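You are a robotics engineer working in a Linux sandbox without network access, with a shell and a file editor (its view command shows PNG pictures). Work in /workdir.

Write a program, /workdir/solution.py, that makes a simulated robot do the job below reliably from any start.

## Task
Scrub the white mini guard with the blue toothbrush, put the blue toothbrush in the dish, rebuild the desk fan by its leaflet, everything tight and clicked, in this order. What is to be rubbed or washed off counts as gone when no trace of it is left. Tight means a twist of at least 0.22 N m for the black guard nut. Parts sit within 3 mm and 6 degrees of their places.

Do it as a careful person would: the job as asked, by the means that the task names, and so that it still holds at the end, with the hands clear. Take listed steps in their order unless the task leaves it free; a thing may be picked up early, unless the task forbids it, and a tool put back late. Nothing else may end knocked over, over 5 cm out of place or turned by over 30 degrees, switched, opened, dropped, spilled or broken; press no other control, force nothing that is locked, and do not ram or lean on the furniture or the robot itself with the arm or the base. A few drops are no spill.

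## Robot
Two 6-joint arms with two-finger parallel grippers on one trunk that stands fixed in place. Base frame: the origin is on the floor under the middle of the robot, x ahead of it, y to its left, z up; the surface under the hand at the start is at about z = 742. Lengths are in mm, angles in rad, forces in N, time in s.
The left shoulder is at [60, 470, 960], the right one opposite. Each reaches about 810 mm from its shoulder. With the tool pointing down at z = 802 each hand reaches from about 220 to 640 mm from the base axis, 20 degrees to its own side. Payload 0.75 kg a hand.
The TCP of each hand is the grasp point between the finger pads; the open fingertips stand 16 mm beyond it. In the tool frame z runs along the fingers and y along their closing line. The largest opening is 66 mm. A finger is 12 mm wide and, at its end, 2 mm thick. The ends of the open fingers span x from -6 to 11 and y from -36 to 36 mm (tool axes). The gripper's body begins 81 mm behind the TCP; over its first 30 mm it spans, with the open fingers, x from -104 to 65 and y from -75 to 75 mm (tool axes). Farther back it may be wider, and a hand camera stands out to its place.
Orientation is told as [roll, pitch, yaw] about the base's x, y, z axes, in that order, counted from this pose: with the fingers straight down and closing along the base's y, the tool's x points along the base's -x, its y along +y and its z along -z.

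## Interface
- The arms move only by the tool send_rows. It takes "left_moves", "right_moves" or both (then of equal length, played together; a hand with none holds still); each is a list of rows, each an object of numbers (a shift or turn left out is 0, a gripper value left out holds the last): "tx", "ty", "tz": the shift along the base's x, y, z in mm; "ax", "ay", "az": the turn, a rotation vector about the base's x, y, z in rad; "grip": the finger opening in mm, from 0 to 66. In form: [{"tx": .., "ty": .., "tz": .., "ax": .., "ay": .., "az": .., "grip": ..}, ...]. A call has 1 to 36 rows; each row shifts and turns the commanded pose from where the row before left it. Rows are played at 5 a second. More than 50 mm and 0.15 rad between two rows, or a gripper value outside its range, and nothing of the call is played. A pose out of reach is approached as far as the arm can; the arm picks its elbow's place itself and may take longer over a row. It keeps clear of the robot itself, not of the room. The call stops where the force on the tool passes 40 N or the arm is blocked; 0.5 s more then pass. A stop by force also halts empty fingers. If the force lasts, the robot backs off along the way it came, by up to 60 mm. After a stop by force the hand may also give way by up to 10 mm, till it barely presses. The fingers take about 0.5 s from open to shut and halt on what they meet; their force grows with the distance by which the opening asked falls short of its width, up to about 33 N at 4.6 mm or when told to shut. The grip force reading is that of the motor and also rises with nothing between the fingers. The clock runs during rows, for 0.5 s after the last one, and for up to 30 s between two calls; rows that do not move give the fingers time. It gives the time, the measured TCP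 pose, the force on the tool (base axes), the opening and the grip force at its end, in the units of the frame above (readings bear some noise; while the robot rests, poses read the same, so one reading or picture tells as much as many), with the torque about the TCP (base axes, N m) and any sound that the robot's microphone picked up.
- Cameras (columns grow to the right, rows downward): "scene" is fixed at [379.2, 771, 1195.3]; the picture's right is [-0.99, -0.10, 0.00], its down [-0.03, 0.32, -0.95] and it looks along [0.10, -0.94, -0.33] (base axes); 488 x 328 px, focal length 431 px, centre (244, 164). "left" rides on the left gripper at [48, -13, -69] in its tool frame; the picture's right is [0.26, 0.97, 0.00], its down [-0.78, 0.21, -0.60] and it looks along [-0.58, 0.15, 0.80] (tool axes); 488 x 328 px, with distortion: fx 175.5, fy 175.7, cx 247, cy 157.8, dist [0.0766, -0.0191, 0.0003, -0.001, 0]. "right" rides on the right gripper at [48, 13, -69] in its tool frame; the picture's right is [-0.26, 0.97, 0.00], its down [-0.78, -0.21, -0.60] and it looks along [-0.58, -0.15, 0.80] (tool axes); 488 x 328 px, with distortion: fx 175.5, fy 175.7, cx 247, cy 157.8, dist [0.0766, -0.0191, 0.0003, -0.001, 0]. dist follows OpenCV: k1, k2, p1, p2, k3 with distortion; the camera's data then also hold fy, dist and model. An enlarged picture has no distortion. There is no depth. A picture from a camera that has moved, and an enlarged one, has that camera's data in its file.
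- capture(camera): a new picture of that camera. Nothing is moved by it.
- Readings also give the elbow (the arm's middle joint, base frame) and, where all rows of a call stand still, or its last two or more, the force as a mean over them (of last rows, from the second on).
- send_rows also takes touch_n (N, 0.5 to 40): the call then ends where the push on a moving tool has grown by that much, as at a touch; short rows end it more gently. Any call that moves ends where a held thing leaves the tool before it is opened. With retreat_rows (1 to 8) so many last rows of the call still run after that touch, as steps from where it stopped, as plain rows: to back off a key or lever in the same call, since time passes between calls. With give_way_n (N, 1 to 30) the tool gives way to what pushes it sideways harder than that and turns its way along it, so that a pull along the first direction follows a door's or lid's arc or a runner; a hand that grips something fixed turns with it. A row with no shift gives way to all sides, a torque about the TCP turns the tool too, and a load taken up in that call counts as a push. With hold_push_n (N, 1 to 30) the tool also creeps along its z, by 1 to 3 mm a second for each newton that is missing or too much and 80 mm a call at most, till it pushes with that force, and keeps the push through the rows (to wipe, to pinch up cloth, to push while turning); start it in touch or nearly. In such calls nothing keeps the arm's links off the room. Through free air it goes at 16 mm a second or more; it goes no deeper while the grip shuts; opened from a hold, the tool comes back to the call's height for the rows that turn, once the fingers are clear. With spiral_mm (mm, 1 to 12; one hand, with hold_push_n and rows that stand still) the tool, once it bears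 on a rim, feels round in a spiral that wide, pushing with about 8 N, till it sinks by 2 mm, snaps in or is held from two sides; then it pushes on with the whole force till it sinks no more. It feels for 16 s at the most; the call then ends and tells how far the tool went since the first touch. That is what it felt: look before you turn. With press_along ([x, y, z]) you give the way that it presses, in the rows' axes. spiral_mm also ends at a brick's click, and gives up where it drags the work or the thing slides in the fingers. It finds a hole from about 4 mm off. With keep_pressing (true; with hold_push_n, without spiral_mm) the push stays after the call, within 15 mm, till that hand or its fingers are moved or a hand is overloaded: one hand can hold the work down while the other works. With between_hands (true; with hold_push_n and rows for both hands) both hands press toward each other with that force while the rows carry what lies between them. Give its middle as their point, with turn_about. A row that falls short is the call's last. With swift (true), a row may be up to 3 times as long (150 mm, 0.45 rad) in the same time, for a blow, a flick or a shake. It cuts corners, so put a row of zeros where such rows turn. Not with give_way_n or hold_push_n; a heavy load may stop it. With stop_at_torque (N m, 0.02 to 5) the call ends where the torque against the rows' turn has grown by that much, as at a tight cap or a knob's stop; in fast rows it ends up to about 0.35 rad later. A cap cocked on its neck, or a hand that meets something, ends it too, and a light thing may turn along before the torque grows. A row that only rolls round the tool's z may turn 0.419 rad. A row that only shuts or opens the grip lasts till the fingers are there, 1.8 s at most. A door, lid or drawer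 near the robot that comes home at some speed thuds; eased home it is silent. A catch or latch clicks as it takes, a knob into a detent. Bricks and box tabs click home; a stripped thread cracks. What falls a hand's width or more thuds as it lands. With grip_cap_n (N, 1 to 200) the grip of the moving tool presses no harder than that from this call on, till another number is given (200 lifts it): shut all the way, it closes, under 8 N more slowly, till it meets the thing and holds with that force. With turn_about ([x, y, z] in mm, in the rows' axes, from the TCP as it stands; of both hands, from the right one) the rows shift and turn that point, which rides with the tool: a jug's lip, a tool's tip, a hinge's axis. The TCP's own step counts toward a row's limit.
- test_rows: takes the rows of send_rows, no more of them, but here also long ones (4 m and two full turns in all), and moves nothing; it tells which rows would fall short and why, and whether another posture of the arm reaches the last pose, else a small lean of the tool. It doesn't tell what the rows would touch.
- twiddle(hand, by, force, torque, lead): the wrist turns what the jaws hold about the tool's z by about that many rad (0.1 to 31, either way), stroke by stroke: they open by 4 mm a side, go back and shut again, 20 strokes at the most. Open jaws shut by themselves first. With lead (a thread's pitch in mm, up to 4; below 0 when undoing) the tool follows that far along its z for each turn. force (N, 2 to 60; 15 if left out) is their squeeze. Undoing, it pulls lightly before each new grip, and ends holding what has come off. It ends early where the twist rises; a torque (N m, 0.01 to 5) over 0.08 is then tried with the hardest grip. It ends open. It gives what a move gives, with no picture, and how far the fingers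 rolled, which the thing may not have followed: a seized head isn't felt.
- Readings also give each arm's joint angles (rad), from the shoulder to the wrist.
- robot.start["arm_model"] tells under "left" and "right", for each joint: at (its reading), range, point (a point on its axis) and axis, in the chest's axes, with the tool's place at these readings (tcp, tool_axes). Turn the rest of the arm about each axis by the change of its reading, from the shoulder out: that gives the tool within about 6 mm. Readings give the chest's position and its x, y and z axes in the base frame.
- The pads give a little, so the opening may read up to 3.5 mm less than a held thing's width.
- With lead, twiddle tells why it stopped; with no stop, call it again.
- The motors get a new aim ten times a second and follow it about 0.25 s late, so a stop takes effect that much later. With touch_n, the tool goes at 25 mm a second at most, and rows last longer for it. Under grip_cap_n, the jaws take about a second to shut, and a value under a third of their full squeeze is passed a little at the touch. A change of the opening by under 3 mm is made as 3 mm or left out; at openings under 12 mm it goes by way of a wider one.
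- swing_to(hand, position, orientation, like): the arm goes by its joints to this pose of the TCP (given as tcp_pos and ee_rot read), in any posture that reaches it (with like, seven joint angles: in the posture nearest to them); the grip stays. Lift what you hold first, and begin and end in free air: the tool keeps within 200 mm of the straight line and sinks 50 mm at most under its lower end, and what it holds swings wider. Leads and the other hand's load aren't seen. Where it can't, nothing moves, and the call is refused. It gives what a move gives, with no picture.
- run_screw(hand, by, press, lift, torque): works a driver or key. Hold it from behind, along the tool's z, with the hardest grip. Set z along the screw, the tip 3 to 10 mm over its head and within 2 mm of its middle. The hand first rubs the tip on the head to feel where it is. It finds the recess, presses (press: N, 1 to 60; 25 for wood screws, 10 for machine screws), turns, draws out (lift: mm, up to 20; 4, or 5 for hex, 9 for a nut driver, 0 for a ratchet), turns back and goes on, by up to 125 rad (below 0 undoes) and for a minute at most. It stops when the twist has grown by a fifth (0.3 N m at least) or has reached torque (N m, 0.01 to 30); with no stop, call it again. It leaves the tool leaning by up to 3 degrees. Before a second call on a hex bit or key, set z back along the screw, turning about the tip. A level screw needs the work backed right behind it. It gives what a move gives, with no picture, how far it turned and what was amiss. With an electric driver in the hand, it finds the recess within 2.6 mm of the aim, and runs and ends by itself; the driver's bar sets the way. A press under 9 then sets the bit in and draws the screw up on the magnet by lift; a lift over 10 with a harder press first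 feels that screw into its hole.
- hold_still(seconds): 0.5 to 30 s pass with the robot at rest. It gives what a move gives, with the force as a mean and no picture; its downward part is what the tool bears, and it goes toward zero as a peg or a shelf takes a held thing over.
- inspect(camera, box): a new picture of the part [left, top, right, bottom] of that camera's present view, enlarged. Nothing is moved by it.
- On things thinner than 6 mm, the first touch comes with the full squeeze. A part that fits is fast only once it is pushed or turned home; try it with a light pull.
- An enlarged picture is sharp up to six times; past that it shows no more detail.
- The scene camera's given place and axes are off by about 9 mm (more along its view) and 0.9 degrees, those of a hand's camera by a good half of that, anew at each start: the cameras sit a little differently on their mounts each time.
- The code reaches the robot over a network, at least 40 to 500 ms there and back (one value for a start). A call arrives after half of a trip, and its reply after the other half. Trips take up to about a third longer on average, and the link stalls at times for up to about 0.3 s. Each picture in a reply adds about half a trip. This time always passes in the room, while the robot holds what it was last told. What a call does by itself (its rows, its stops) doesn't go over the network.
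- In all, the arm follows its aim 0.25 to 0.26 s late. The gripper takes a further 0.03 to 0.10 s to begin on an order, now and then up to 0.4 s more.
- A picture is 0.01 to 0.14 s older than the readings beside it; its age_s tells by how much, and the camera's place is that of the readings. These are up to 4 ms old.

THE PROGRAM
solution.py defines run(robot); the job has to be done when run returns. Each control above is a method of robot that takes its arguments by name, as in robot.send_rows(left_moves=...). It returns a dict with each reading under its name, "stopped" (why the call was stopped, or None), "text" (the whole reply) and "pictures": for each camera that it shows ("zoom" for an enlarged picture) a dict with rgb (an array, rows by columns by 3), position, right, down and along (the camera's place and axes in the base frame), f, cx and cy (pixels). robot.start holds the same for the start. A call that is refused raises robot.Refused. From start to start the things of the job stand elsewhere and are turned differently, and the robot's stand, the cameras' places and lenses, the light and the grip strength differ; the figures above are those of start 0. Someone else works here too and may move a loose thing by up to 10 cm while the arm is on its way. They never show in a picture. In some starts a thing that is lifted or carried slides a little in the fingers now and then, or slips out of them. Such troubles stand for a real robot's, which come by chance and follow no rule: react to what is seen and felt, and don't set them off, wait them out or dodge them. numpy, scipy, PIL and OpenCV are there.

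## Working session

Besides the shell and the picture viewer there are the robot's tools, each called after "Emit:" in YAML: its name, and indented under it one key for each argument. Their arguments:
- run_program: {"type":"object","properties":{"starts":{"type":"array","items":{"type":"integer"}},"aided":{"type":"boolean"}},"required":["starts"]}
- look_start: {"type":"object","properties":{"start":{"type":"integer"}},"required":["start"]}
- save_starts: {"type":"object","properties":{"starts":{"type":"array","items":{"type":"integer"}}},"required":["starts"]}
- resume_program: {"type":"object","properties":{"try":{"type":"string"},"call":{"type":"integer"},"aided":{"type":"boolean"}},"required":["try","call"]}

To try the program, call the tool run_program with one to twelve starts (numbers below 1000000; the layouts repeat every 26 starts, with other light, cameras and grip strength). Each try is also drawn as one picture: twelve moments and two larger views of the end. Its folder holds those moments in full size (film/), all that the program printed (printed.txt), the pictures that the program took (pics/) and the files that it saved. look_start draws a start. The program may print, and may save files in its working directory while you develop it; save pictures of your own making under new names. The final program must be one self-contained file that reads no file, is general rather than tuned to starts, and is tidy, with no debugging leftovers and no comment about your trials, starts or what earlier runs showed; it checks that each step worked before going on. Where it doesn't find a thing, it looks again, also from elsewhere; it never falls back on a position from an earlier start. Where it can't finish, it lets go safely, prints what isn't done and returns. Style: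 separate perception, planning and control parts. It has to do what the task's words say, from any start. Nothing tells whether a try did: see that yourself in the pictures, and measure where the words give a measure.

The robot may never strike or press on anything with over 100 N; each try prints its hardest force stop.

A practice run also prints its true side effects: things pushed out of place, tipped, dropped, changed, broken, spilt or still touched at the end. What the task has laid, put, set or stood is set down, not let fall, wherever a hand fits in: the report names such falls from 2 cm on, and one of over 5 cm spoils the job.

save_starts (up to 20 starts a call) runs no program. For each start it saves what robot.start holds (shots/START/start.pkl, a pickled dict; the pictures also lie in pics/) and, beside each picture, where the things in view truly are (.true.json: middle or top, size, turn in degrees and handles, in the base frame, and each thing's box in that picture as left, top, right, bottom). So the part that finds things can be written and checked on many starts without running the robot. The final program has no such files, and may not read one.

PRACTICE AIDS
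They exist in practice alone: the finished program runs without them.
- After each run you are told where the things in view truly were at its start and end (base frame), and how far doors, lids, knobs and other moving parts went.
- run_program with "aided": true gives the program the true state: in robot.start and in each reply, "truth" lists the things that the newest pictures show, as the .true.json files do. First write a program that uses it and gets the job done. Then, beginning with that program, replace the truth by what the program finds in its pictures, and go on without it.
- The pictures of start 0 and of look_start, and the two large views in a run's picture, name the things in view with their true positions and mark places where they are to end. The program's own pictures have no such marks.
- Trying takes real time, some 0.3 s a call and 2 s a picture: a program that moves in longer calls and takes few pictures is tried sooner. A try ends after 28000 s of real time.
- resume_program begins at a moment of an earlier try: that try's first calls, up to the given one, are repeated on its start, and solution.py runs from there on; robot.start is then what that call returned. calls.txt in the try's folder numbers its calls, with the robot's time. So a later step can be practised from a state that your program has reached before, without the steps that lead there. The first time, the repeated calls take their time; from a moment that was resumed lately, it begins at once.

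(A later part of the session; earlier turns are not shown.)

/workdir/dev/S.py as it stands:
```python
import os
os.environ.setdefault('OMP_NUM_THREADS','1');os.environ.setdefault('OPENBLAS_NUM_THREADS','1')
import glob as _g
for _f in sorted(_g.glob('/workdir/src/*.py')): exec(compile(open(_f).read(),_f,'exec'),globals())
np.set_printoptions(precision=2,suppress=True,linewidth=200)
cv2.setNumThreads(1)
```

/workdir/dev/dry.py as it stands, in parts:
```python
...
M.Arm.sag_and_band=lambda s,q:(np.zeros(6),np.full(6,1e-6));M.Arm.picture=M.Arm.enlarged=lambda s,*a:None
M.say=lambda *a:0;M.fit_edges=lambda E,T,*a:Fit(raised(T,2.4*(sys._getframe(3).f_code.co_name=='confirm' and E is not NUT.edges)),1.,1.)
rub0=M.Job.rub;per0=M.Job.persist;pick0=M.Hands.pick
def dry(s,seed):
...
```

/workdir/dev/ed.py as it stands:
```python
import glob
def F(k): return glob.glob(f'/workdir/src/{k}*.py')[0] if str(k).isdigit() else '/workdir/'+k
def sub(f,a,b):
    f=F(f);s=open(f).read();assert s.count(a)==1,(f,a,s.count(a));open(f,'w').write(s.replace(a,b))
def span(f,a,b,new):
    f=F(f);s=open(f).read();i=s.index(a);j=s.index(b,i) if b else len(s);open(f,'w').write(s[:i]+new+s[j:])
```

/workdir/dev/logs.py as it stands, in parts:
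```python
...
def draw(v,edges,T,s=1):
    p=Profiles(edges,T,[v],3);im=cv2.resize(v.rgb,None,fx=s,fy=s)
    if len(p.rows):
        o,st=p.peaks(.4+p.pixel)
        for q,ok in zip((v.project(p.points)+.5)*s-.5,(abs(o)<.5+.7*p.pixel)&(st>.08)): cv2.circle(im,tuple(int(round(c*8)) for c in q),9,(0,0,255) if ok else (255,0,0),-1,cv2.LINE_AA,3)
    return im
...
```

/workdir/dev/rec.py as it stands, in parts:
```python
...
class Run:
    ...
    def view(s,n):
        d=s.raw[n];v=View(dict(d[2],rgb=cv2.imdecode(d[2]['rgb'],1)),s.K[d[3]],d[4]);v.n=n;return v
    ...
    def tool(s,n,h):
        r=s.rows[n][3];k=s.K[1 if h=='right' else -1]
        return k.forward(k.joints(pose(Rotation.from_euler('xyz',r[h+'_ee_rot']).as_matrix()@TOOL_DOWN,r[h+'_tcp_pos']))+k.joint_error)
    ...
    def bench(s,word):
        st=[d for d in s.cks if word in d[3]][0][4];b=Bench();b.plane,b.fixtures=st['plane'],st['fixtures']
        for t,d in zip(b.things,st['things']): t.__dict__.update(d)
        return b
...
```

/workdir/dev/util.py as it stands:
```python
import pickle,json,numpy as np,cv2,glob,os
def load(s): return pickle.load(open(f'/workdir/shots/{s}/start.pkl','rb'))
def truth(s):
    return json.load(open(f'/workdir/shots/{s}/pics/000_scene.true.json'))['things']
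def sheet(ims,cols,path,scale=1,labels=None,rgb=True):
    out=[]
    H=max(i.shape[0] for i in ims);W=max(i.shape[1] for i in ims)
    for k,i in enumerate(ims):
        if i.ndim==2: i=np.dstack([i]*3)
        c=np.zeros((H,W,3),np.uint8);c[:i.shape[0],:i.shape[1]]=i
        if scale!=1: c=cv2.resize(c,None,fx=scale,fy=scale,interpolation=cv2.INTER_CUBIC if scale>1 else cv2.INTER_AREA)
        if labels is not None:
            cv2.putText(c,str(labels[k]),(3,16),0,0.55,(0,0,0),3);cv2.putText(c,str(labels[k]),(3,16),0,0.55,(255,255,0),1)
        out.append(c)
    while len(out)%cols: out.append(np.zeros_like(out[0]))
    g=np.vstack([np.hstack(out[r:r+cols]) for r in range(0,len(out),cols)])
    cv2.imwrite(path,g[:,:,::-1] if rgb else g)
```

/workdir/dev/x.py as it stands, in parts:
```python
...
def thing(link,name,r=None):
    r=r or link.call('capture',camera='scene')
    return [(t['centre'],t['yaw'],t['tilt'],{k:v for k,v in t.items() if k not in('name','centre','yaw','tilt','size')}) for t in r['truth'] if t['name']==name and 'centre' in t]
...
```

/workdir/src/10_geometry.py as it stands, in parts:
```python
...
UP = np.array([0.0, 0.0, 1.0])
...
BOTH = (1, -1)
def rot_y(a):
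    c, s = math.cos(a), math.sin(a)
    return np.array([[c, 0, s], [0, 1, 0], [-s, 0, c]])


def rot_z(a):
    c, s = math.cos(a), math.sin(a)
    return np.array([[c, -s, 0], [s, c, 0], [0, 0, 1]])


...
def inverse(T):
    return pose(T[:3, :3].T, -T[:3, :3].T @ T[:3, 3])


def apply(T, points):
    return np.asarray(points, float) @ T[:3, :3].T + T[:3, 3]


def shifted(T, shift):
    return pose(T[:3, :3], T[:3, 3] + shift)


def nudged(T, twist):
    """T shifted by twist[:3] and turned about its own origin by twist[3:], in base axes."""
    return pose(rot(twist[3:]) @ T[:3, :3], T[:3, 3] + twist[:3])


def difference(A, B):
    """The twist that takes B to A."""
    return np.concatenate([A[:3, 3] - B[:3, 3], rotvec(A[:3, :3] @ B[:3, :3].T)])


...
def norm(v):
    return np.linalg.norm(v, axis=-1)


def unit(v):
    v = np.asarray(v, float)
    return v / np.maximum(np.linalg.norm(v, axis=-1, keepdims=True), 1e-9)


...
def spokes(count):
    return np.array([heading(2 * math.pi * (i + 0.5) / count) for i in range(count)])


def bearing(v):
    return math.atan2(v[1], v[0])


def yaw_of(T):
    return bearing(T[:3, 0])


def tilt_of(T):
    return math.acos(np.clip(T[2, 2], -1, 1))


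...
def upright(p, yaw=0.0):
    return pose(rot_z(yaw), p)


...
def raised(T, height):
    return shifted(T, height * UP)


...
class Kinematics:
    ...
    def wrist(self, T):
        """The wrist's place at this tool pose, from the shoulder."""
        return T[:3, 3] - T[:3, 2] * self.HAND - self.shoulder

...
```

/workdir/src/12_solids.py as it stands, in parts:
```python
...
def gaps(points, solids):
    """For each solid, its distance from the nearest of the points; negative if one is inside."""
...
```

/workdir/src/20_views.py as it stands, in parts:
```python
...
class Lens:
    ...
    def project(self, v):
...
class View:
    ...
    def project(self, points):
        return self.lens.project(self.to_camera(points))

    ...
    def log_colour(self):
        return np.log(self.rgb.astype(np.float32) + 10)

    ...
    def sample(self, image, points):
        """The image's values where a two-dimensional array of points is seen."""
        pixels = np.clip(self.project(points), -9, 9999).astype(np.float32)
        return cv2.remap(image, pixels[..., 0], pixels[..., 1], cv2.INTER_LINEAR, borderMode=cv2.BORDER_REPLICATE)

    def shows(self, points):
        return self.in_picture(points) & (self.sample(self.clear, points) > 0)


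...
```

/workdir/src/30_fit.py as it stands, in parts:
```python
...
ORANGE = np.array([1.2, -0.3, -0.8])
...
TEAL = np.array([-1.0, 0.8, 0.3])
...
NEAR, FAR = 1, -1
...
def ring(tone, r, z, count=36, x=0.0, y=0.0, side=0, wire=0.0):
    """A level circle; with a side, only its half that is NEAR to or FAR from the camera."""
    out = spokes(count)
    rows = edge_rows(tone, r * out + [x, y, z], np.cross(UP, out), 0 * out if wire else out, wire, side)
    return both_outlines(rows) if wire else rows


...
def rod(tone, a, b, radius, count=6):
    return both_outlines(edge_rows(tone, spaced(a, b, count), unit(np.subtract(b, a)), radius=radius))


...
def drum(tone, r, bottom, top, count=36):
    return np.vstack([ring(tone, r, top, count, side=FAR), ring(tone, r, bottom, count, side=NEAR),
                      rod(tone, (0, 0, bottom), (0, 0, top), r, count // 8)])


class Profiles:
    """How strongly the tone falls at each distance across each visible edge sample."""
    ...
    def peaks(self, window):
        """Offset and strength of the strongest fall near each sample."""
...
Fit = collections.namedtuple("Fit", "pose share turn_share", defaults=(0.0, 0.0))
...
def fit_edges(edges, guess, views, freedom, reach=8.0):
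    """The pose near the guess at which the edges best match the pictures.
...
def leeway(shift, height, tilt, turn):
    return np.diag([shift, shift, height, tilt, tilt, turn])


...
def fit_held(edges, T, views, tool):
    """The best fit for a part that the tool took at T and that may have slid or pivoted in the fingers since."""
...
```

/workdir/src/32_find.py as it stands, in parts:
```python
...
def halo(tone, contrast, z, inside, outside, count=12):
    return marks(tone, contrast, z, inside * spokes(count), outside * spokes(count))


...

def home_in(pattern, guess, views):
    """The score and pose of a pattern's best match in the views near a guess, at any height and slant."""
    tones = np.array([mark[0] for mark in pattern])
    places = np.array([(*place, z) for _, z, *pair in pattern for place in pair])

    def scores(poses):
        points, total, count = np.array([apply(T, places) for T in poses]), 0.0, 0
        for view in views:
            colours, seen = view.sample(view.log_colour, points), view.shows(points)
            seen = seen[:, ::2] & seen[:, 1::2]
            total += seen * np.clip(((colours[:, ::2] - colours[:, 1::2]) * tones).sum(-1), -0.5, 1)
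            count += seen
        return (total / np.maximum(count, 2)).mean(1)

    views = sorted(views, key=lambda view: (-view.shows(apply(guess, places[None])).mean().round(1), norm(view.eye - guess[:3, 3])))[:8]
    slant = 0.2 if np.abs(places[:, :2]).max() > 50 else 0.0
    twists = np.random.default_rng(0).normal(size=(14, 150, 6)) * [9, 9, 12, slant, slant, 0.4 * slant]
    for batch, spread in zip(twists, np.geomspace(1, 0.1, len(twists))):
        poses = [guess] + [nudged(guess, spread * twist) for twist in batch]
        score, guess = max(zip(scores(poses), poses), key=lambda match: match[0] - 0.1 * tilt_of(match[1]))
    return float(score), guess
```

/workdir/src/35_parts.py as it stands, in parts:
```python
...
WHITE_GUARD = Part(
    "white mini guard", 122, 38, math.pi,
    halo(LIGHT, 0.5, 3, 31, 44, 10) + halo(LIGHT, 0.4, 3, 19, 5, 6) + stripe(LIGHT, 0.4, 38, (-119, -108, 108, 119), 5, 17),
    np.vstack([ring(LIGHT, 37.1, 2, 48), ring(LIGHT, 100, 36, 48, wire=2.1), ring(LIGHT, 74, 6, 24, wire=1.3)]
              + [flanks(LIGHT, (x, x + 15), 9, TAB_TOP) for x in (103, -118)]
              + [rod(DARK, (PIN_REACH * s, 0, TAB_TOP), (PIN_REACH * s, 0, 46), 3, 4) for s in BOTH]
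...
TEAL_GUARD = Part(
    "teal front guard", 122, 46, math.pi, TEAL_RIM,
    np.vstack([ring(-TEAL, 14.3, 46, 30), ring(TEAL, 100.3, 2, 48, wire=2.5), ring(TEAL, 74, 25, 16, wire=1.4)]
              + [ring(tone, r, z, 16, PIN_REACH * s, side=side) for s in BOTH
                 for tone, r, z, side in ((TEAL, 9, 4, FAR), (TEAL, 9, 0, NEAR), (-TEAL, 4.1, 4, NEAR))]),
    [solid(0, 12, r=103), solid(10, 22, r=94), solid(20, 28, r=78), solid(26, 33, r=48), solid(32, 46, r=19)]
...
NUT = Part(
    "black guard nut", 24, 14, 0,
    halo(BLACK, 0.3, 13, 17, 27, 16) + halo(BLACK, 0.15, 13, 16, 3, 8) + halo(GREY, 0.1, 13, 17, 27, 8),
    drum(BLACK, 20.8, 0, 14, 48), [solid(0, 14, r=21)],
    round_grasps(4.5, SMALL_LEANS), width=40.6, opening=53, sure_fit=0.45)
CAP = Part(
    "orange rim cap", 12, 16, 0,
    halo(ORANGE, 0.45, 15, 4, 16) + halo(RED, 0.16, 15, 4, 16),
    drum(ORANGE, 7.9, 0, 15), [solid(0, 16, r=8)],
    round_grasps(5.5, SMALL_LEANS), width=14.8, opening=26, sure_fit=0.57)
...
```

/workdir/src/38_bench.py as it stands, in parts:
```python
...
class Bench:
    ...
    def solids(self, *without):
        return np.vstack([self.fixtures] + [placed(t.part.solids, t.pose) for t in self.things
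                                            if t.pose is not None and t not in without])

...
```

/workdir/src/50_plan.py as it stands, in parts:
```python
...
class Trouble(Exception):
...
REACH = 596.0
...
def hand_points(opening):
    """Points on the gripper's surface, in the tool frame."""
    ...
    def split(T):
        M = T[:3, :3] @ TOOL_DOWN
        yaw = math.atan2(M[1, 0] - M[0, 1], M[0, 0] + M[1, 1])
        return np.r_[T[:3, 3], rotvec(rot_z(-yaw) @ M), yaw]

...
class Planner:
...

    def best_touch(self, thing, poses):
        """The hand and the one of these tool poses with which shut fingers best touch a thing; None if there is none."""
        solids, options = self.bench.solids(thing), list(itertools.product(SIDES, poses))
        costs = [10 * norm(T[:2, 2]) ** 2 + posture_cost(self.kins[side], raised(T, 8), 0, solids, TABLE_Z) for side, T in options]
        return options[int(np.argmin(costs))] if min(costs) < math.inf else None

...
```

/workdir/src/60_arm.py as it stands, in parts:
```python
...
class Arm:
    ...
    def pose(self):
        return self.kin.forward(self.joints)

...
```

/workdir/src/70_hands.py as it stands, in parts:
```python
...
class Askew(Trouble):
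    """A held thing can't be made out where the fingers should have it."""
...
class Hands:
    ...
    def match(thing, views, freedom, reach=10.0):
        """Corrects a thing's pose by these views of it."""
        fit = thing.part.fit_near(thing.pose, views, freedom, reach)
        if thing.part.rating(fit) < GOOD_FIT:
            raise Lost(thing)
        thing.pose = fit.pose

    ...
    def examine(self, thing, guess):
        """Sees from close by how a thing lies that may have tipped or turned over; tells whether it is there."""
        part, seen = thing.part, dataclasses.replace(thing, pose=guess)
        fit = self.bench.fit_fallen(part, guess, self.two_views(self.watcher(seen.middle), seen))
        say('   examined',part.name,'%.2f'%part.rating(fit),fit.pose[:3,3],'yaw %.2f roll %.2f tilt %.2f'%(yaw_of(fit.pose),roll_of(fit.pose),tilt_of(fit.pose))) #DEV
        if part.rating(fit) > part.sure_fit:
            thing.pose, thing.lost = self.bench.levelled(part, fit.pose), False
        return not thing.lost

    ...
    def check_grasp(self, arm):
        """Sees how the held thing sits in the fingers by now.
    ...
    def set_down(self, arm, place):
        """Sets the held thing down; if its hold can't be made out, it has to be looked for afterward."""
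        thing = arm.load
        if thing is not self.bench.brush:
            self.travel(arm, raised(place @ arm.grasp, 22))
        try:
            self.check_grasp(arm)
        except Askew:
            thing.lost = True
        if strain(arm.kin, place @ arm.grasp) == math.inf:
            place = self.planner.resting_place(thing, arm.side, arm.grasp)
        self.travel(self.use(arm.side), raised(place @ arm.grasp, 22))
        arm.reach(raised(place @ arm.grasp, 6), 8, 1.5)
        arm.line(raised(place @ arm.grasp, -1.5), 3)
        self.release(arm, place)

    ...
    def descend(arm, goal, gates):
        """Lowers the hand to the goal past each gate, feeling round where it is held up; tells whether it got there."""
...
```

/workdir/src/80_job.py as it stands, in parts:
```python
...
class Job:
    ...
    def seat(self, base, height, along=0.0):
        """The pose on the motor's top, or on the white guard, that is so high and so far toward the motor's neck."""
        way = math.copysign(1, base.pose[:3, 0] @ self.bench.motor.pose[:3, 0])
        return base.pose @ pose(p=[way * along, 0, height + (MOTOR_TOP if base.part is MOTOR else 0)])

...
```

```bash
cd /workdir/dev && W=290 C=4 python3 rec.py 062_start173 999 1014 1029 1037 1058 1060 1078 1099; sed -n '/^1114 /,/^1300 /p' ../runs/062_start173/trace.txt | grep -v "fit_fallen\|feel\|settle" | cut -c1-130 | head -40
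```

```text
1115 1814   descend False 3.9 3.1 36.3 /51 -38 -2 [2.3, 1.0, 14.3]
1127 1824   held orange 1.00 at [565.7 -47.3 911.9] d 0.5 -0.0 -0.4 /4 51 -1
1143 1846   descend False 3.6 4.0 43.0 /51 -48 -5 [-1.7, -3.0, 15.0]
1144 1847 !! Trying to click the far rim cap on: the orange rim cap does not go onto its seat.
1144 1847 recover
1147 1850 set_down
1152 1867   held orange 0.96 at [314.  151.2 762.6] d 0.7 -0.1 -0.4 /-20 10 -9
1159 1877   relax release [308.3 138.6 763.2] [-1.3, -2.7, 1.8] -0.03
1162 1881 search
1192 1927    examined orange rim cap 1.00 [310.8 148.4 741.4] yaw -0.00 roll -0.00 tilt 0.00
1192 1927 pick orange rim cap right cost 10 lean 0.60 [310.8 148.4 741.4] -> [562.7 -47.5 878.3]
1199 1939   fit orange pick 0.59/0.4 at [309.3 146.3 741.3] d -1.5 -2.1 -0.1 /0 -0 -0
1204 1943   fit orange take 0.57/0.4 at [308.7 145.9 741.3] d -0.5 -0.4 -0.0 /0 -0 0
1207 1947   took 14.8
1208 1948 fit_on
1209 1951 ** send_rows stopped in row 9 (right hand): the held thing left the tool; the commanded pose is now the measured one thu
1209 1951 !! Trying to click the far rim cap on: the right hand was stopped: stopped in row 9 (right hand): the held thing left th
1209 1951 recover
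1211 1953 search
1243 2001    examined orange rim cap 1.00 [278.8  73.6 741.7] yaw 0.00 roll -0.00 tilt 0.00
1243 2001 pick orange rim cap right cost 12 lean 0.60 [278.8  73.6 741.7] -> [562.7 -47.5 878.3]
1251 2017   fit orange pick 0.57/0.4 at [277.3  71.2 741.6] d -1.5 -2.4 -0.1 /0 -0 0
1254 2019   fit orange take 0.52/0.4 at [277.1  71.2 741.6] d -0.2 -0.0 -0.0 /0 -0 0
1259 2025   took 14.6
1260 2026 fit_on
1268 2038   held orange 0.87 at [564.  -46.1 906.3] d 1.3 1.1 -0.1 /12 -40 -9
1277 2052   descend True -1.2 0.2 4.7 /4 -12 6 [-6.9, -5.1, 8.0]
1278 2052   held orange 0.83 at [561.4 -47.3 882.8] d -0.3 -0.1 -0.2 /-15 38 8
1280 2054   held orange 0.92 at [562.8 -49.  900.3] d -0.2 -0.2 0.1 /-6 33 3
1285 2061   descend True -1.6 0.4 3.2 /-2 1 -0 [-4.6, -2.2, 7.3]
1286 2061   held orange 0.76 at [560.7 -47.4 881.1] d -0.4 -0.2 -0.4 /-9 12 5
1293 2068 ** send_rows None snap
1293 2068   relax press [555.8 -48.2 901.4] [0.3, 2.9, 20.4] -0.07
1294 2069   relax release [555.3 -48.  901.8] [-0.2, -1.2, -7.6] 0.0
1297 2074 ===== click the near rim cap on cpu 192
1297 2074 pick orange rim cap left cost 6 lean 0.60 [586.3  92.5 740.6] -> [336.8 -42.5 878.3]
1304 2086   fit orange pick 1.00/0.4 at [583.6  94.7 740. ] d -2.7 2.2 -0.6 /-0 -0 0
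1307 2089   fit orange take 1.00/0.4 at [583.7  94.6 739.8] d 0.1 -0.1 -0.3 /0 0 -0
1313 2095   took 14.8
1314 2096 fit_on
```

View /workdir/v/a.png

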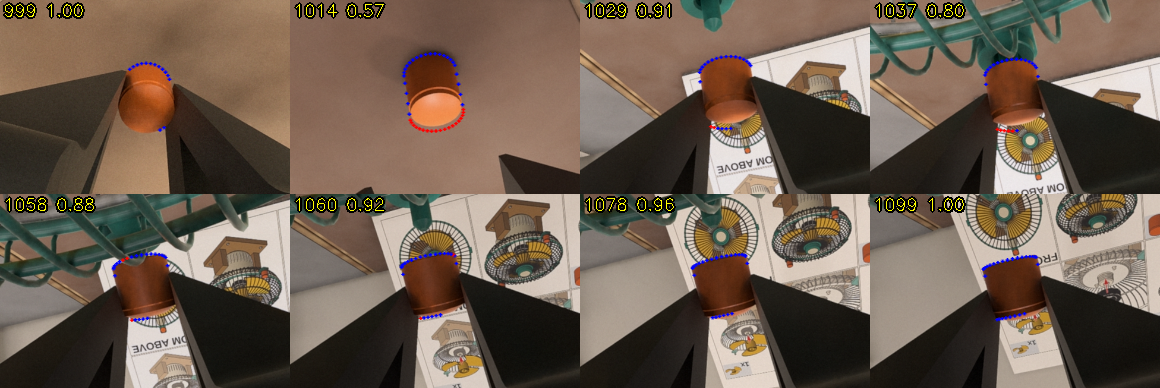

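```bash
cd /workdir/dev && python3 - <<'E'
from rec import *
R=Run('062_start173');ims=[]
for n in (1017,1029):
    f=max([f for f in R.fits if f[1]==n],key=lambda f:f[8]);v=R.view(n);print(v.rgb.shape,v.lens.focal,norm(v.eye-f[7][:3,3]),unit(apply(inverse(f[7]),v.eye)))
    c=v.project(apply(f[7],[0,0,8])).astype(int);s=np.s_[max(0,c[1]-75)*2:(c[1]+75)*2,(c[0]-60)*2:(c[0]+60)*2]
    ims.append(draw(v,CAP.edges,f[7],2)[s]);t=v.log_colour@ORANGE;t=np.clip((t-np.percentile(t,2))*140,0,255).astype(np.uint8);ims.append(cv2.resize(np.dstack([t]*3),None,fx=2,fy=2)[s])
sheet(ims,4,'/workdir/v/a.png')
E
grep -h "fit orange \(pick\|take\)" ../runs/05[78]*/trace.txt ../runs/062*/trace.txt | awk '{print substr($6,1,3)}' | sort | uniq -c
```

```text
(327, 488, 3) [579. 579.] 107.19536515536923 [-0.8  0.1  0.6]
(327, 488, 3) [506.4 506.4] 93.42638958470118 [-0.8  0.1  0.6]
      1 0.0
      7 0.5
      2 0.6
      1 0.7
      5 0.9
    187 1.0
```

View /workdir/v/a.png

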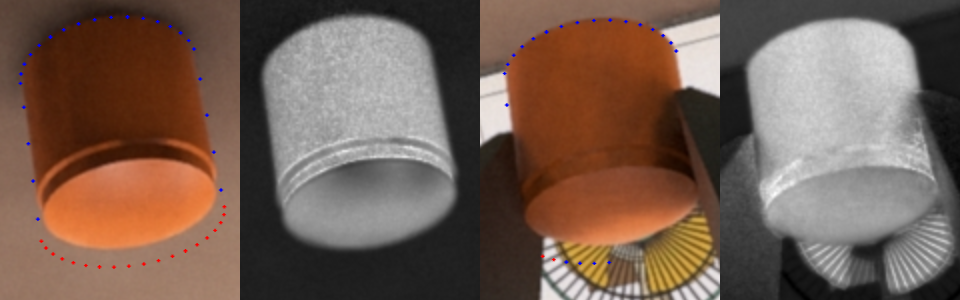

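```bash
cd /workdir/dev && cat > an63.py <<'E'
from rec import *
import glob
D=[]
for run in [os.path.basename(r) for r in sorted(glob.glob('/workdir/runs/062*')+glob.glob('/workdir/runs/058*'))]:
    R=Run(run)
    D+=[(f[7],R.view(f[4][0])) for f in R.fits if 'orange' in f[2] and f[9]=='take']
def model(rb,rt,h): return np.vstack([ring(ORANGE,rt,h,36,side=FAR),ring(ORANGE,rb,0,36,side=NEAR),rod(ORANGE,(0,0,0),(0,0,h-2),rb,4)])
def res(p,out=None):
    E=model(*p);r=[]
    for T,v in D:
        for k in range(3):
            P=Profiles(E,T,[v],3);o,s=P.peaks(np.full(len(P.rows),1.5));J=P.moves[:,:2];d=np.linalg.lstsq(J,o,rcond=None)[0];T=shifted(T,np.r_[d,0])
        r.append(np.mean(np.minimum((o-J@d)**2,1)))
    return np.sqrt(np.mean(r))
from scipy.optimize import minimize
print(len(D),res([7.9,7.9,15]));m=minimize(res,[7.8,7.5,14.3],method='Nelder-Mead',options=dict(maxfev=70));print(m.x.round(2).tolist(),m.fun)
print(np.percentile([unit(apply(inverse(T),v.eye))[2] for T,v in D],[0,25,50,75,100]).round(2).tolist())
E
python3 an63.py; grep -h -m1 -A8 '"orange rim cap"' ../shots/0/pics/*scene.true.json | tr -d ' \n' | cut -c1-100; python3 -c "
import json,glob
d=json.load(open(glob.glob('/workdir/shots/0/pics/*scene.true.json')[0]));d=d if isinstance(d,list) else d['things']
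print([t for t in d if 'orange' in t['name']][:1])"
```

```text
69 0.27354023699225627
[8.03, 7.81, 14.26] 0.18192004825666397
[0.39, 0.7, 0.79, 0.91, 0.97]
{"time_s":0.0,"things":[{"name":"bluetoothbrush","centre":[476.0,-334.0,759.0],"size":[190.0,12.0,27
[{'name': 'orange rim cap', 'centre': [534.0, -99.0, 750.0], 'size': [16.0, 16.0, 16.0], 'yaw': -162.0, 'tilt': 0, 'foot_top_z': [742.0, 758.0], 'box': [210, 218, 217, 227]}]
```

```bash
cd /workdir && for k in "far rim" "near rim" "click the impeller" "mount the teal"; do echo "$k:"; for f in runs/05[78]*/trace.txt runs/062*/trace.txt; do awk -v k="$k" '/=====/{on=index($0,k)} on&&/descend/{printf "%s%.0f,", ($4=="True"?"":"F"), $7} END{printf " "}' $f; done; echo; done
```

```text
far rim:
2, 3, 0, F8,F8,F10,F10,F9,F8,2, 2, 0, 2, 2, 1, F8,F8,F8,F10,2, 2, 2, 2, 2, F8,F8,1, 1, 3, 2, 0, 2,  1, 1, 5,6,6,F24,F32,F36,F43,5,3, 1, 1, 
near rim:
1, 0, 1, -0, 0, -0, 0, 5, 0, 0, -1, F8,2, -0, 1, 0, 0, 1, -1, 1, 1,  -0, -0, 2, -0, 1, 
click the impeller:
1, 0, 1, 1, 2, F27,2, 2, 1, F27,1, 2, 1, F28,3, 1, 2, 1, 1, 8,4, 2, 4,13,4, 1,  2, 2, 2, 1, 2, 
mount the teal:
1, 0, 0, 1, -0, -0, 0, 0, 0, 0, 0, 8,0, 0, 1, 0, 1, 0, -0, 0, 1,  0, -0, 2, -0, 1, 
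```

```bash
cd /workdir/dev && cat > an64.py <<'E'
from rec import *
import glob
M=[drum(ORANGE,7.9,0,15),drum(ORANGE,7.9,0,14.2)];O=[]
for run in [os.path.basename(r) for r in sorted(glob.glob('/workdir/runs/062*')+glob.glob('/workdir/runs/05[78]*'))]:
    R=Run(run);cks=[c for c in R.cks if 'rim cap' in c[3] or 'clear the hands' in c[3]]
    for c,e in zip(cks,cks[1:]):
        F=[f for f in R.fits if c[1]<f[1]<=e[1] and 'orange' in f[2]]
        tk=[f for f in F if f[9]=='take'][-1];pk=[f for f in F if f[9]=='pick'][-1];ns=sorted({f[1] for f in F if f[1]>tk[1] and f[9]in('w','check_grasp')})
        v=R.view(ns[0]);h='right' if v.kin.sign==1 else 'left';W=c[4]['gauged'][h,1];g0=[f for f in F if f[1]==ns[0]][0][3]
        pin=min((apply(W,[s*113,0,42.5]) for s in BOTH),key=lambda p:norm((p-g0[:3,3])[:2]));way=unit((pin-v.eye)*[1,1,0]);row=[math.acos(-v.tool[2,2])]
        for E in M:
            T=fit_edges(E,pk[3],[R.view(pk[4][0])],pk[5],pk[6]).pose;T=fit_edges(E,T,[R.view(tk[4][0])],tk[5],tk[6]).pose
            G=g0@inverse(tk[7])@T;f=fit_held(E,G,[v],v.tool);last=R.view(ns[-1]);P=last.tool@inverse(v.tool)@f.pose
            row+=[f.share,difference(f.pose,G)[3:]@v.tool[:3,1],(f.pose-G)[:3,3]@way,(P[:3,3]-pin)@way,(P[:3,3]-pin)[2]]
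        if len(ns)==2:O.append(row)
        elif row[0]>.4: print(run,len(ns),np.round(row,2).tolist())
O=np.array(O)
for a,b in((0,.2),(.2,.4),(.4,1)):
    S=O[(O[:,0]>=a)&(O[:,0]<b)];print(len(S),S.mean(0).round(2).tolist());print('  ',S.std(0).round(2).tolist())
E
python3 an64.py
```

```text
058_start120 6 [0.45, 1.0, 0.0, 0.22, -0.32, 2.08, 0.96, -0.02, -0.17, -1.61, 3.22]
058_start123 3 [0.6, 1.0, 0.02, -1.17, 1.51, 2.17, 1.0, 0.01, -1.07, 0.65, 2.84]
058_start128 4 [0.44, 1.0, 0.01, 3.33, 2.42, 0.39, 1.0, 0.01, 1.82, 0.66, 2.11]
062_start173 4 [0.61, 0.87, -0.04, 0.98, -1.09, 3.07, 0.91, -0.03, 1.57, 0.08, 2.23]
17 [0.04, 0.98, -0.01, 0.35, 0.13, -0.0, 0.99, 0.0, -0.22, -0.38, 1.08]
   [0.06, 0.04, 0.01, 1.14, 0.4, 0.5, 0.03, 0.01, 1.16, 0.43, 0.43]
14 [0.3, 1.0, 0.0, 1.18, 0.54, 0.74, 1.0, 0.01, 0.25, -0.52, 2.21]
   [0.01, 0.0, 0.01, 1.19, 0.65, 0.8, 0.0, 0.01, 1.06, 0.64, 0.97]
14 [0.48, 0.97, 0.02, 0.94, 0.84, 1.59, 0.98, 0.01, 0.5, -0.02, 2.42]
   [0.06, 0.06, 0.01, 1.09, 0.76, 0.78, 0.03, 0.01, 0.97, 0.52, 1.22]
```

```bash
cd /workdir/dev && cat > /tmp/e.py <<'E'
from ed import *
sub(35,"drum(ORANGE, 7.9, 0, 15)","drum(ORANGE, 7.9, 0, 14.4)")
sub(70,'''            self.check_grasp(arm)
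            if self.descend(arm, shifted(seat, offset) @ arm.grasp, gates):
                self.check_grasp(arm)
                if arm.load.pose[2, 3] - seat[2, 3] < 4:
''','''            self.check_grasp(arm)
            if not self.planner.can_seat(arm.load, arm.side, seat @ arm.grasp, top):
                raise Askew(f"the {arm.load.part.name} has shifted too far in the fingers")
            if self.descend(arm, shifted(seat, offset) @ arm.grasp, gates):
                self.check_grasp(arm)
                if arm.load.pose[2, 3] - seat[2, 3] < 4.6:
''')
sub(50,'''    def best_touch(self''','''    def can_seat(self, thing, side, T, rise):
        """Whether a hand that holds a thing reaches the tool pose T from above, and is free there."""
        free = gaps(apply(T, hand_points(thing.part.width)), self.bench.solids(thing)).min() > -2
        return free and max(norm(self.kins[side].wrist(P)) for P in (T, raised(T, rise))) < REACH + 5

    def best_touch(self''')
sub('dev/dry.py',"Fit(raised(T,2.4*(sys._getframe(3).f_code.co_name=='confirm' and E is not NUT.edges)),1.,1.)","Fit(T,1.,1.)")
E
python3 - < /tmp/e.py; cat > an65.py <<'E'
from rec import *
import glob
for run in [os.path.basename(r) for r in sorted(glob.glob('/workdir/runs/062*')+glob.glob('/workdir/runs/05[78]*'))]:
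    R=Run(run);o=[]
    for c,e in zip(R.cks[4:],R.cks[5:]):
        F=[f for f in R.fits if c[1]<f[1]<=e[1]];tk=[f for f in F if f[9]=='take']
        if not tk: continue
        b=R.bench(c[3]);th=min([t for t in b.things if t.part.name==tk[0][2]],key=lambda t:norm((t.pose-tk[0][7])[:3,3]))
        H={'white':(0,22),'black':(10,12),'yello':(21,31),'teal ':(38,19),'orang':(42.5,14)}[th.part.name[:5]]
        for n in sorted({f[1] for f in F if f[9] in('w','check_grasp') and f[7][2,3]>b.motor.pose[2,3]+94+sum(H)}):
            f=max([f for f in F if f[1]==n],key=lambda f:f[8]);v=R.view(n);h='right' if v.kin.sign==1 else 'left';base=c[4]['gauged'][h,int(H[0]>30)]
            p=min((apply(base,[s*113*(H[0]>40),0,H[0]+94.5*(H[0]<30)]) for s in BOTH),key=lambda p:norm((p-f[7][:3,3])[:2]))
            T=upright(p,yaw_of(f[7]))@inverse(f[7])@v.tool
            g=gaps(apply(T,hand_points(th.part.width)),b.solids(th)).min();r=max(norm(v.kin.wrist(P)) for P in (T,raised(T,H[1])))
            if g<1 or r>597:o.append('%s%d g%.0f r%.0f'%(th.part.name[:2],n,g,r))
    if o: print(run[9:],*o)
E
python3 an65.py
```

```text
157 ye719 g4 r602 ye731 g4 r626 ye809 g5 r601
173 or1051 g-4 r567 or1060 g-3 r545 or1078 g-9 r538 or1099 g-11 r535 or1127 g-11 r531
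```

```bash
cd /workdir/dev && cat > /tmp/e.py <<'E'
from ed import *
sub(50,"< REACH + 5\n","< REACH + 7\n")
E
python3 - < /tmp/e.py; grep -n "search" ../runs/056_start121/trace.txt ../runs/060_start13[03]/trace.txt | cut -c1-60 | tr '\n' ' '; python3 - <<'E'
from rec import *
ims=[]
for run,n in(('060_start130',219),('060_start133',593),('056_start121',812)):
    R=Run(run);n=[int(l.split()[0]) for l in open(f'/workdir/runs/{run}/trace.txt') if l.split()[2:3]==['search'] and int(l.split()[0])>=n][0]
    ns=[m for m in R.raw if m>n][:10];ims+=[cv2.resize(R.view(m).rgb,(400,268)) for m in (ns[1],ns[5],ns[9])]
sheet(ims,3,'/workdir/v/a.png')
E
```

```text
../runs/056_start121/trace.txt:124:459 758 search ../runs/056_start121/trace.txt:256:813 1280 search ../runs/056_start121/trace.txt:259:914 1384 search ../runs/056_start121/trace.txt:262:1010 1513 search ../runs/056_start121/trace.txt:265:1106 1639 search ../runs/060_start130/trace.txt:23:93 124 search ../runs/060_start130/trace.txt:29:127 174 search ../runs/060_start130/trace.txt:51:221 306 search ../runs/060_start130/trace.txt:54:321 458 search ../runs/060_start130/trace.txt:57:419 603 search ../runs/060_start133/trace.txt:23:91 122 search ../runs/060_start133/trace.txt:42:161 228 search ../runs/060_start133/trace.txt:51:211 303 search ../runs/060_start133/trace.txt:76:299 438 search ../runs/060_start133/trace.txt:116:479 741 search ../runs/060_start133/trace.txt:144:595 907 search ../runs/060_start133/trace.txt:147:697 1051 search ../runs/060_start133/trace.txt:150:795 1190 search 
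```

View /workdir/v/a.png

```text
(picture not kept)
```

```bash
cd /workdir/dev && cp -r ../src ../old/src_062 && cat > /tmp/e.py <<'E'
from ed import *
span(32,"def home_in(",None,'''def pattern_scores(pattern, poses, views):
    """How well a pattern matches, at each of these poses, in the views that face it."""
    tones, poses = np.array([mark[0] for mark in pattern]), np.asarray(poses)
    points = (poses[:, :3] @ np.array([(*place, z, 1) for _, z, *pair in pattern for place in pair]).T).swapaxes(1, 2)
    total, count = 0.0, 0
    for view in views:
        facing = (unit(view.eye - poses[:, :3, 3]) * poses[:, :3, 2]).sum(1, keepdims=True) > 0.35
        colours, seen = view.sample(view.log_colour, points), view.shows(points)
        seen = seen[:, ::2] & seen[:, 1::2] & facing
        total += seen * np.clip(((colours[:, ::2] - colours[:, 1::2]) * tones).sum(-1), -0.5, 1)
        count += seen
    return (total / np.maximum(count, 2)).mean(1)


def home_in(pattern, guess, views):
    """The score and pose of a pattern's best match in the views near a guess, at any height and slant."""
    places = np.array([(*place, z) for _, z, *pair in pattern for place in pair])
    views = sorted(views, key=lambda view: (-view.shows(apply(guess, places[None])).mean().round(1), norm(view.eye - guess[:3, 3])))[:8]
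    slant = 0.2 if np.abs(places[:, :2]).max() > 50 else 0.0
    twists = np.random.default_rng(0).normal(size=(14, 150, 6)) * [9, 9, 12, slant, slant, 0.4 * slant]
    for batch, spread in zip(twists, np.geomspace(1, 0.1, len(twists))):
        poses = [guess] + [nudged(guess, spread * twist) for twist in batch]
        score, guess = max(zip(pattern_scores(pattern, poses, views), poses), key=lambda match: match[0] - 0.1 * tilt_of(match[1]))
    return float(score), guess


def leaning_hubs(hub, foot, views, count=4):
    """The best poses for the marks of a guard's hub, if the guard leans on something that stands at `foot`."""
    poses = np.array([pose(slant, foot + far * way + z * UP - hub[0][1] * slant[:, 2])
                      for far in range(55, 250, 7) for way in spokes(far)
                      for slant in [rot_z(bearing(way)) @ rot_y(0.8)] for z in range(25, 135, 7)])
    scores = np.concatenate([pattern_scores(hub, batch, views) for batch in np.array_split(poses, 40)])
    for _ in range(count):
        best = poses[scores.argmax()]
        print('  hub',apply(best,hub[0][1]*UP),scores.max().round(2)) #DEV
        scores[norm(poses[:, :3, 3] - best[:3, 3]) < 40] = -1
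        yield best


''')
E
python3 - < /tmp/e.py; cat > an66.py <<'E'
from rec import *
import time
def cases():
  for run,n,i in(('060_start130',221,1),('060_start133',595,2),('056_start121',813,2)):
    R=Run(run);b=R.bench('mount the '+('white' if i==1 else 'teal'));ns=[m for m in R.raw if m>n]
    for sel in(ns[:10],ns[10:66]):
        V=[R.view(m) for m in sel];yield run,b,b.things[i],[v for v in V if v.lens.dist is not None],[v for v in V if v.lens.dist is None]
if __name__=='__main__':
  for run,b,th,wide,nar in cases():
    hub=WHITE_GUARD.pattern[:16] if th is b.white else halo(TEAL,.7,45,17,6,8)
    t=time.time();print(run,len(nar),b.motor.pose[:3,3]);list(leaning_hubs(hub,b.motor.pose[:3,3],nar));print('%.0fs'%(time.time()-t))
E
python3 an66.py | tr '\n' ' ' | sed 's/s 0/s\n0/g'
```

```text
060_start130 5 [ 448.4 -196.6  743.7]   hub [ 428.1 -101.8  789.7] 0.8   hub [ 410.2 -107.5  831.7] 0.43   hub [ 511.7 -224.1  796.7] 0.36   hub [ 331.  -153.5  768.7] 0.35 2s
060_start130 28 [ 448.4 -196.6  743.7]   hub [426.6 -94.9 803.7] 0.93   hub [ 428.3 -130.6  775.7] 0.72   hub [424.9 -59.6 824.7] 0.49   hub [ 560.1 -373.3  775.7] 0.37 9s
060_start133 5 [446.3 -45.1 741. ]   hub [612.5 -60.8 843. ] 0.46   hub [ 588.  -179.1  766. ] 0.39   hub [ 571.7 -120.   773. ] 0.33   hub [534.9 -29.5 836. ] 0.32 1s
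060_start133 28 [446.3 -45.1 741. ]   hub [ 512.3 -213.7  766. ] 0.43   hub [611.8 -67.1 850. ] 0.43   hub [ 441.6 -212.1  766. ] 0.38   hub [ 599.5 -154.1  773. ] 0.37 5s
056_start121 5 [448.9 -45.9 739.1]   hub [511.   78.4 855.1] 0.59   hub [524.5  35.3 806.1] 0.36   hub [394.5  58.8 869.1] 0.31   hub [564.   54.8 785.1] 0.31 1s
056_start121 28 [448.9 -45.9 739.1]   hub [511.   78.4 855.1] 0.57   hub [399.6  91.5 827.1] 0.34   hub [537.7  31.8 764.1] 0.32   hub [323.9 -45.9 862.1] 0.3 5s 
```

```bash
cd /workdir/dev && cat > an67.py <<'E'
from an66 import *
import S
def fit_leaning(P,hub,guess,views):
    seen=lambda v:v.shows(apply(guess,P.edges[None,:,:3])).mean()*(unit(v.eye-guess[:3,3])@guess[:3,2]>.35)
    views=sorted((v for v in views if seen(v)>.3),key=seen)[-6:]
    if len(views)<2: return Fit(guess),views
    pivot=pose(p=hub[0][1]*UP);rim=halo(np.array(hub[0][0]),0.6,2 if P is TEAL_GUARD else 36,100,107,24)
    rng=np.random.default_rng(0)
    for pat,sh,sl in [(hub,5,.1),(hub,3,.1)]+[(hub+rim,3,.3)]*3+[(hub+rim,2,.1),(hub+rim,2,.05),(hub+rim,1,.02)]:
        poses=[guess]+[nudged(guess@pivot,t)@inverse(pivot) for t in rng.normal(size=(500,6))*np.repeat([sh,sl],3)]
        s=pattern_scores(pat,poses,views);guess=poses[s.argmax()]
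    f=fit_edges(P.edges,guess,views,leeway(3,3,.05,.001))
    f=max((fit_edges(P.edges,f.pose@pose(rot_z(t)),views,leeway(1,1,.01,.03),5) for t in np.arange(0,math.pi,.1)),key=lambda f:f.turn_share)
    print('   %.2f %.2f %.2f'%(s.max(),f.share,f.turn_share),apply(f.pose,[0,0,23]),'tilt %.2f'%tilt_of(f.pose),len(views))
    return f,views
ims=[];S.print=lambda *a:0
for run,b,th,wide,nar in cases():
    hub=WHITE_GUARD.pattern[:16] if th is b.white else halo(TEAL,.7,45,17,6,12)
    print(run,len(nar));t=time.time()
    f,V=max((fit_leaning(th.part,hub,g,nar) for g in leaning_hubs(hub,b.motor.pose[:3,3],nar)),key=lambda r:r[0].share)
    if V: ims.append(draw(V[-1],th.part.edges,f.pose,.82))
sheet(ims,3,'/workdir/v/a.png')
E
python3 an67.py
```

```text
060_start130 5
   0.78 0.85 0.51 [423.  -93.  810.9] tilt 0.70 3
   0.70 0.85 0.51 [423.  -93.1 810.9] tilt 0.70 3
   0.34 0.19 0.43 [ 508.3 -211.1  803.4] tilt 0.19 2
   0.28 0.17 0.30 [ 318.9 -131.2  791.4] tilt 0.76 4
060_start130 28
   0.93 0.93 0.90 [423.1 -93.1 810. ] tilt 0.70 6
   0.88 0.90 0.81 [423.1 -93.  810.2] tilt 0.70 6
   0.58 0.87 0.60 [422.4 -91.4 811.7] tilt 0.67 6
   0.24 0.15 0.38 [ 564.  -371.9  799.5] tilt 0.50 3
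060_start133 5
   0.50 0.73 0.66 [595.4 -62.7 835. ] tilt 0.90 2
   0.28 0.22 0.30 [ 548.8 -145.4  841.2] tilt 0.88 3
   0.23 0.15 0.26 [ 563.7 -171.   752.8] tilt 1.02 3
   0.21 0.14 0.48 [ 521.4 -179.9  756.1] tilt 0.25 3
060_start133 28
   0.31 0.10 0.25 [ 514.9 -182.6  772.4] tilt 1.86 6
   0.57 0.72 0.63 [595.5 -62.4 834.9] tilt 0.90 2
   0.21 0.09 0.25 [ 448.3 -213.9  743.3] tilt 0.35 6
   0.19 0.11 0.23 [ 488.8 -171.2  757.1] tilt 0.53 6
056_start121 5
   0.70 0.75 0.59 [507.7  58.7 837.7] tilt 0.98 3
   0.35 0.24 0.28 [537.3  13.2 776.3] tilt 0.57 3
   0.23 0.17 0.31 [553.8  35.  777.9] tilt 0.81 3
   0.24 0.20 0.19 [430.2  63.  843.8] tilt 0.96 5
056_start121 28
   0.65 0.68 0.66 [508.   58.3 837. ] tilt 0.98 6
   0.24 0.16 0.29 [523.   28.8 747.6] tilt 0.68 6
   0.20 0.14 0.31 [541.8 -53.1 855.9] tilt 0.94 4
   0.26 0.18 0.33 [450.4  97.8 790.5] tilt 1.79 6
```

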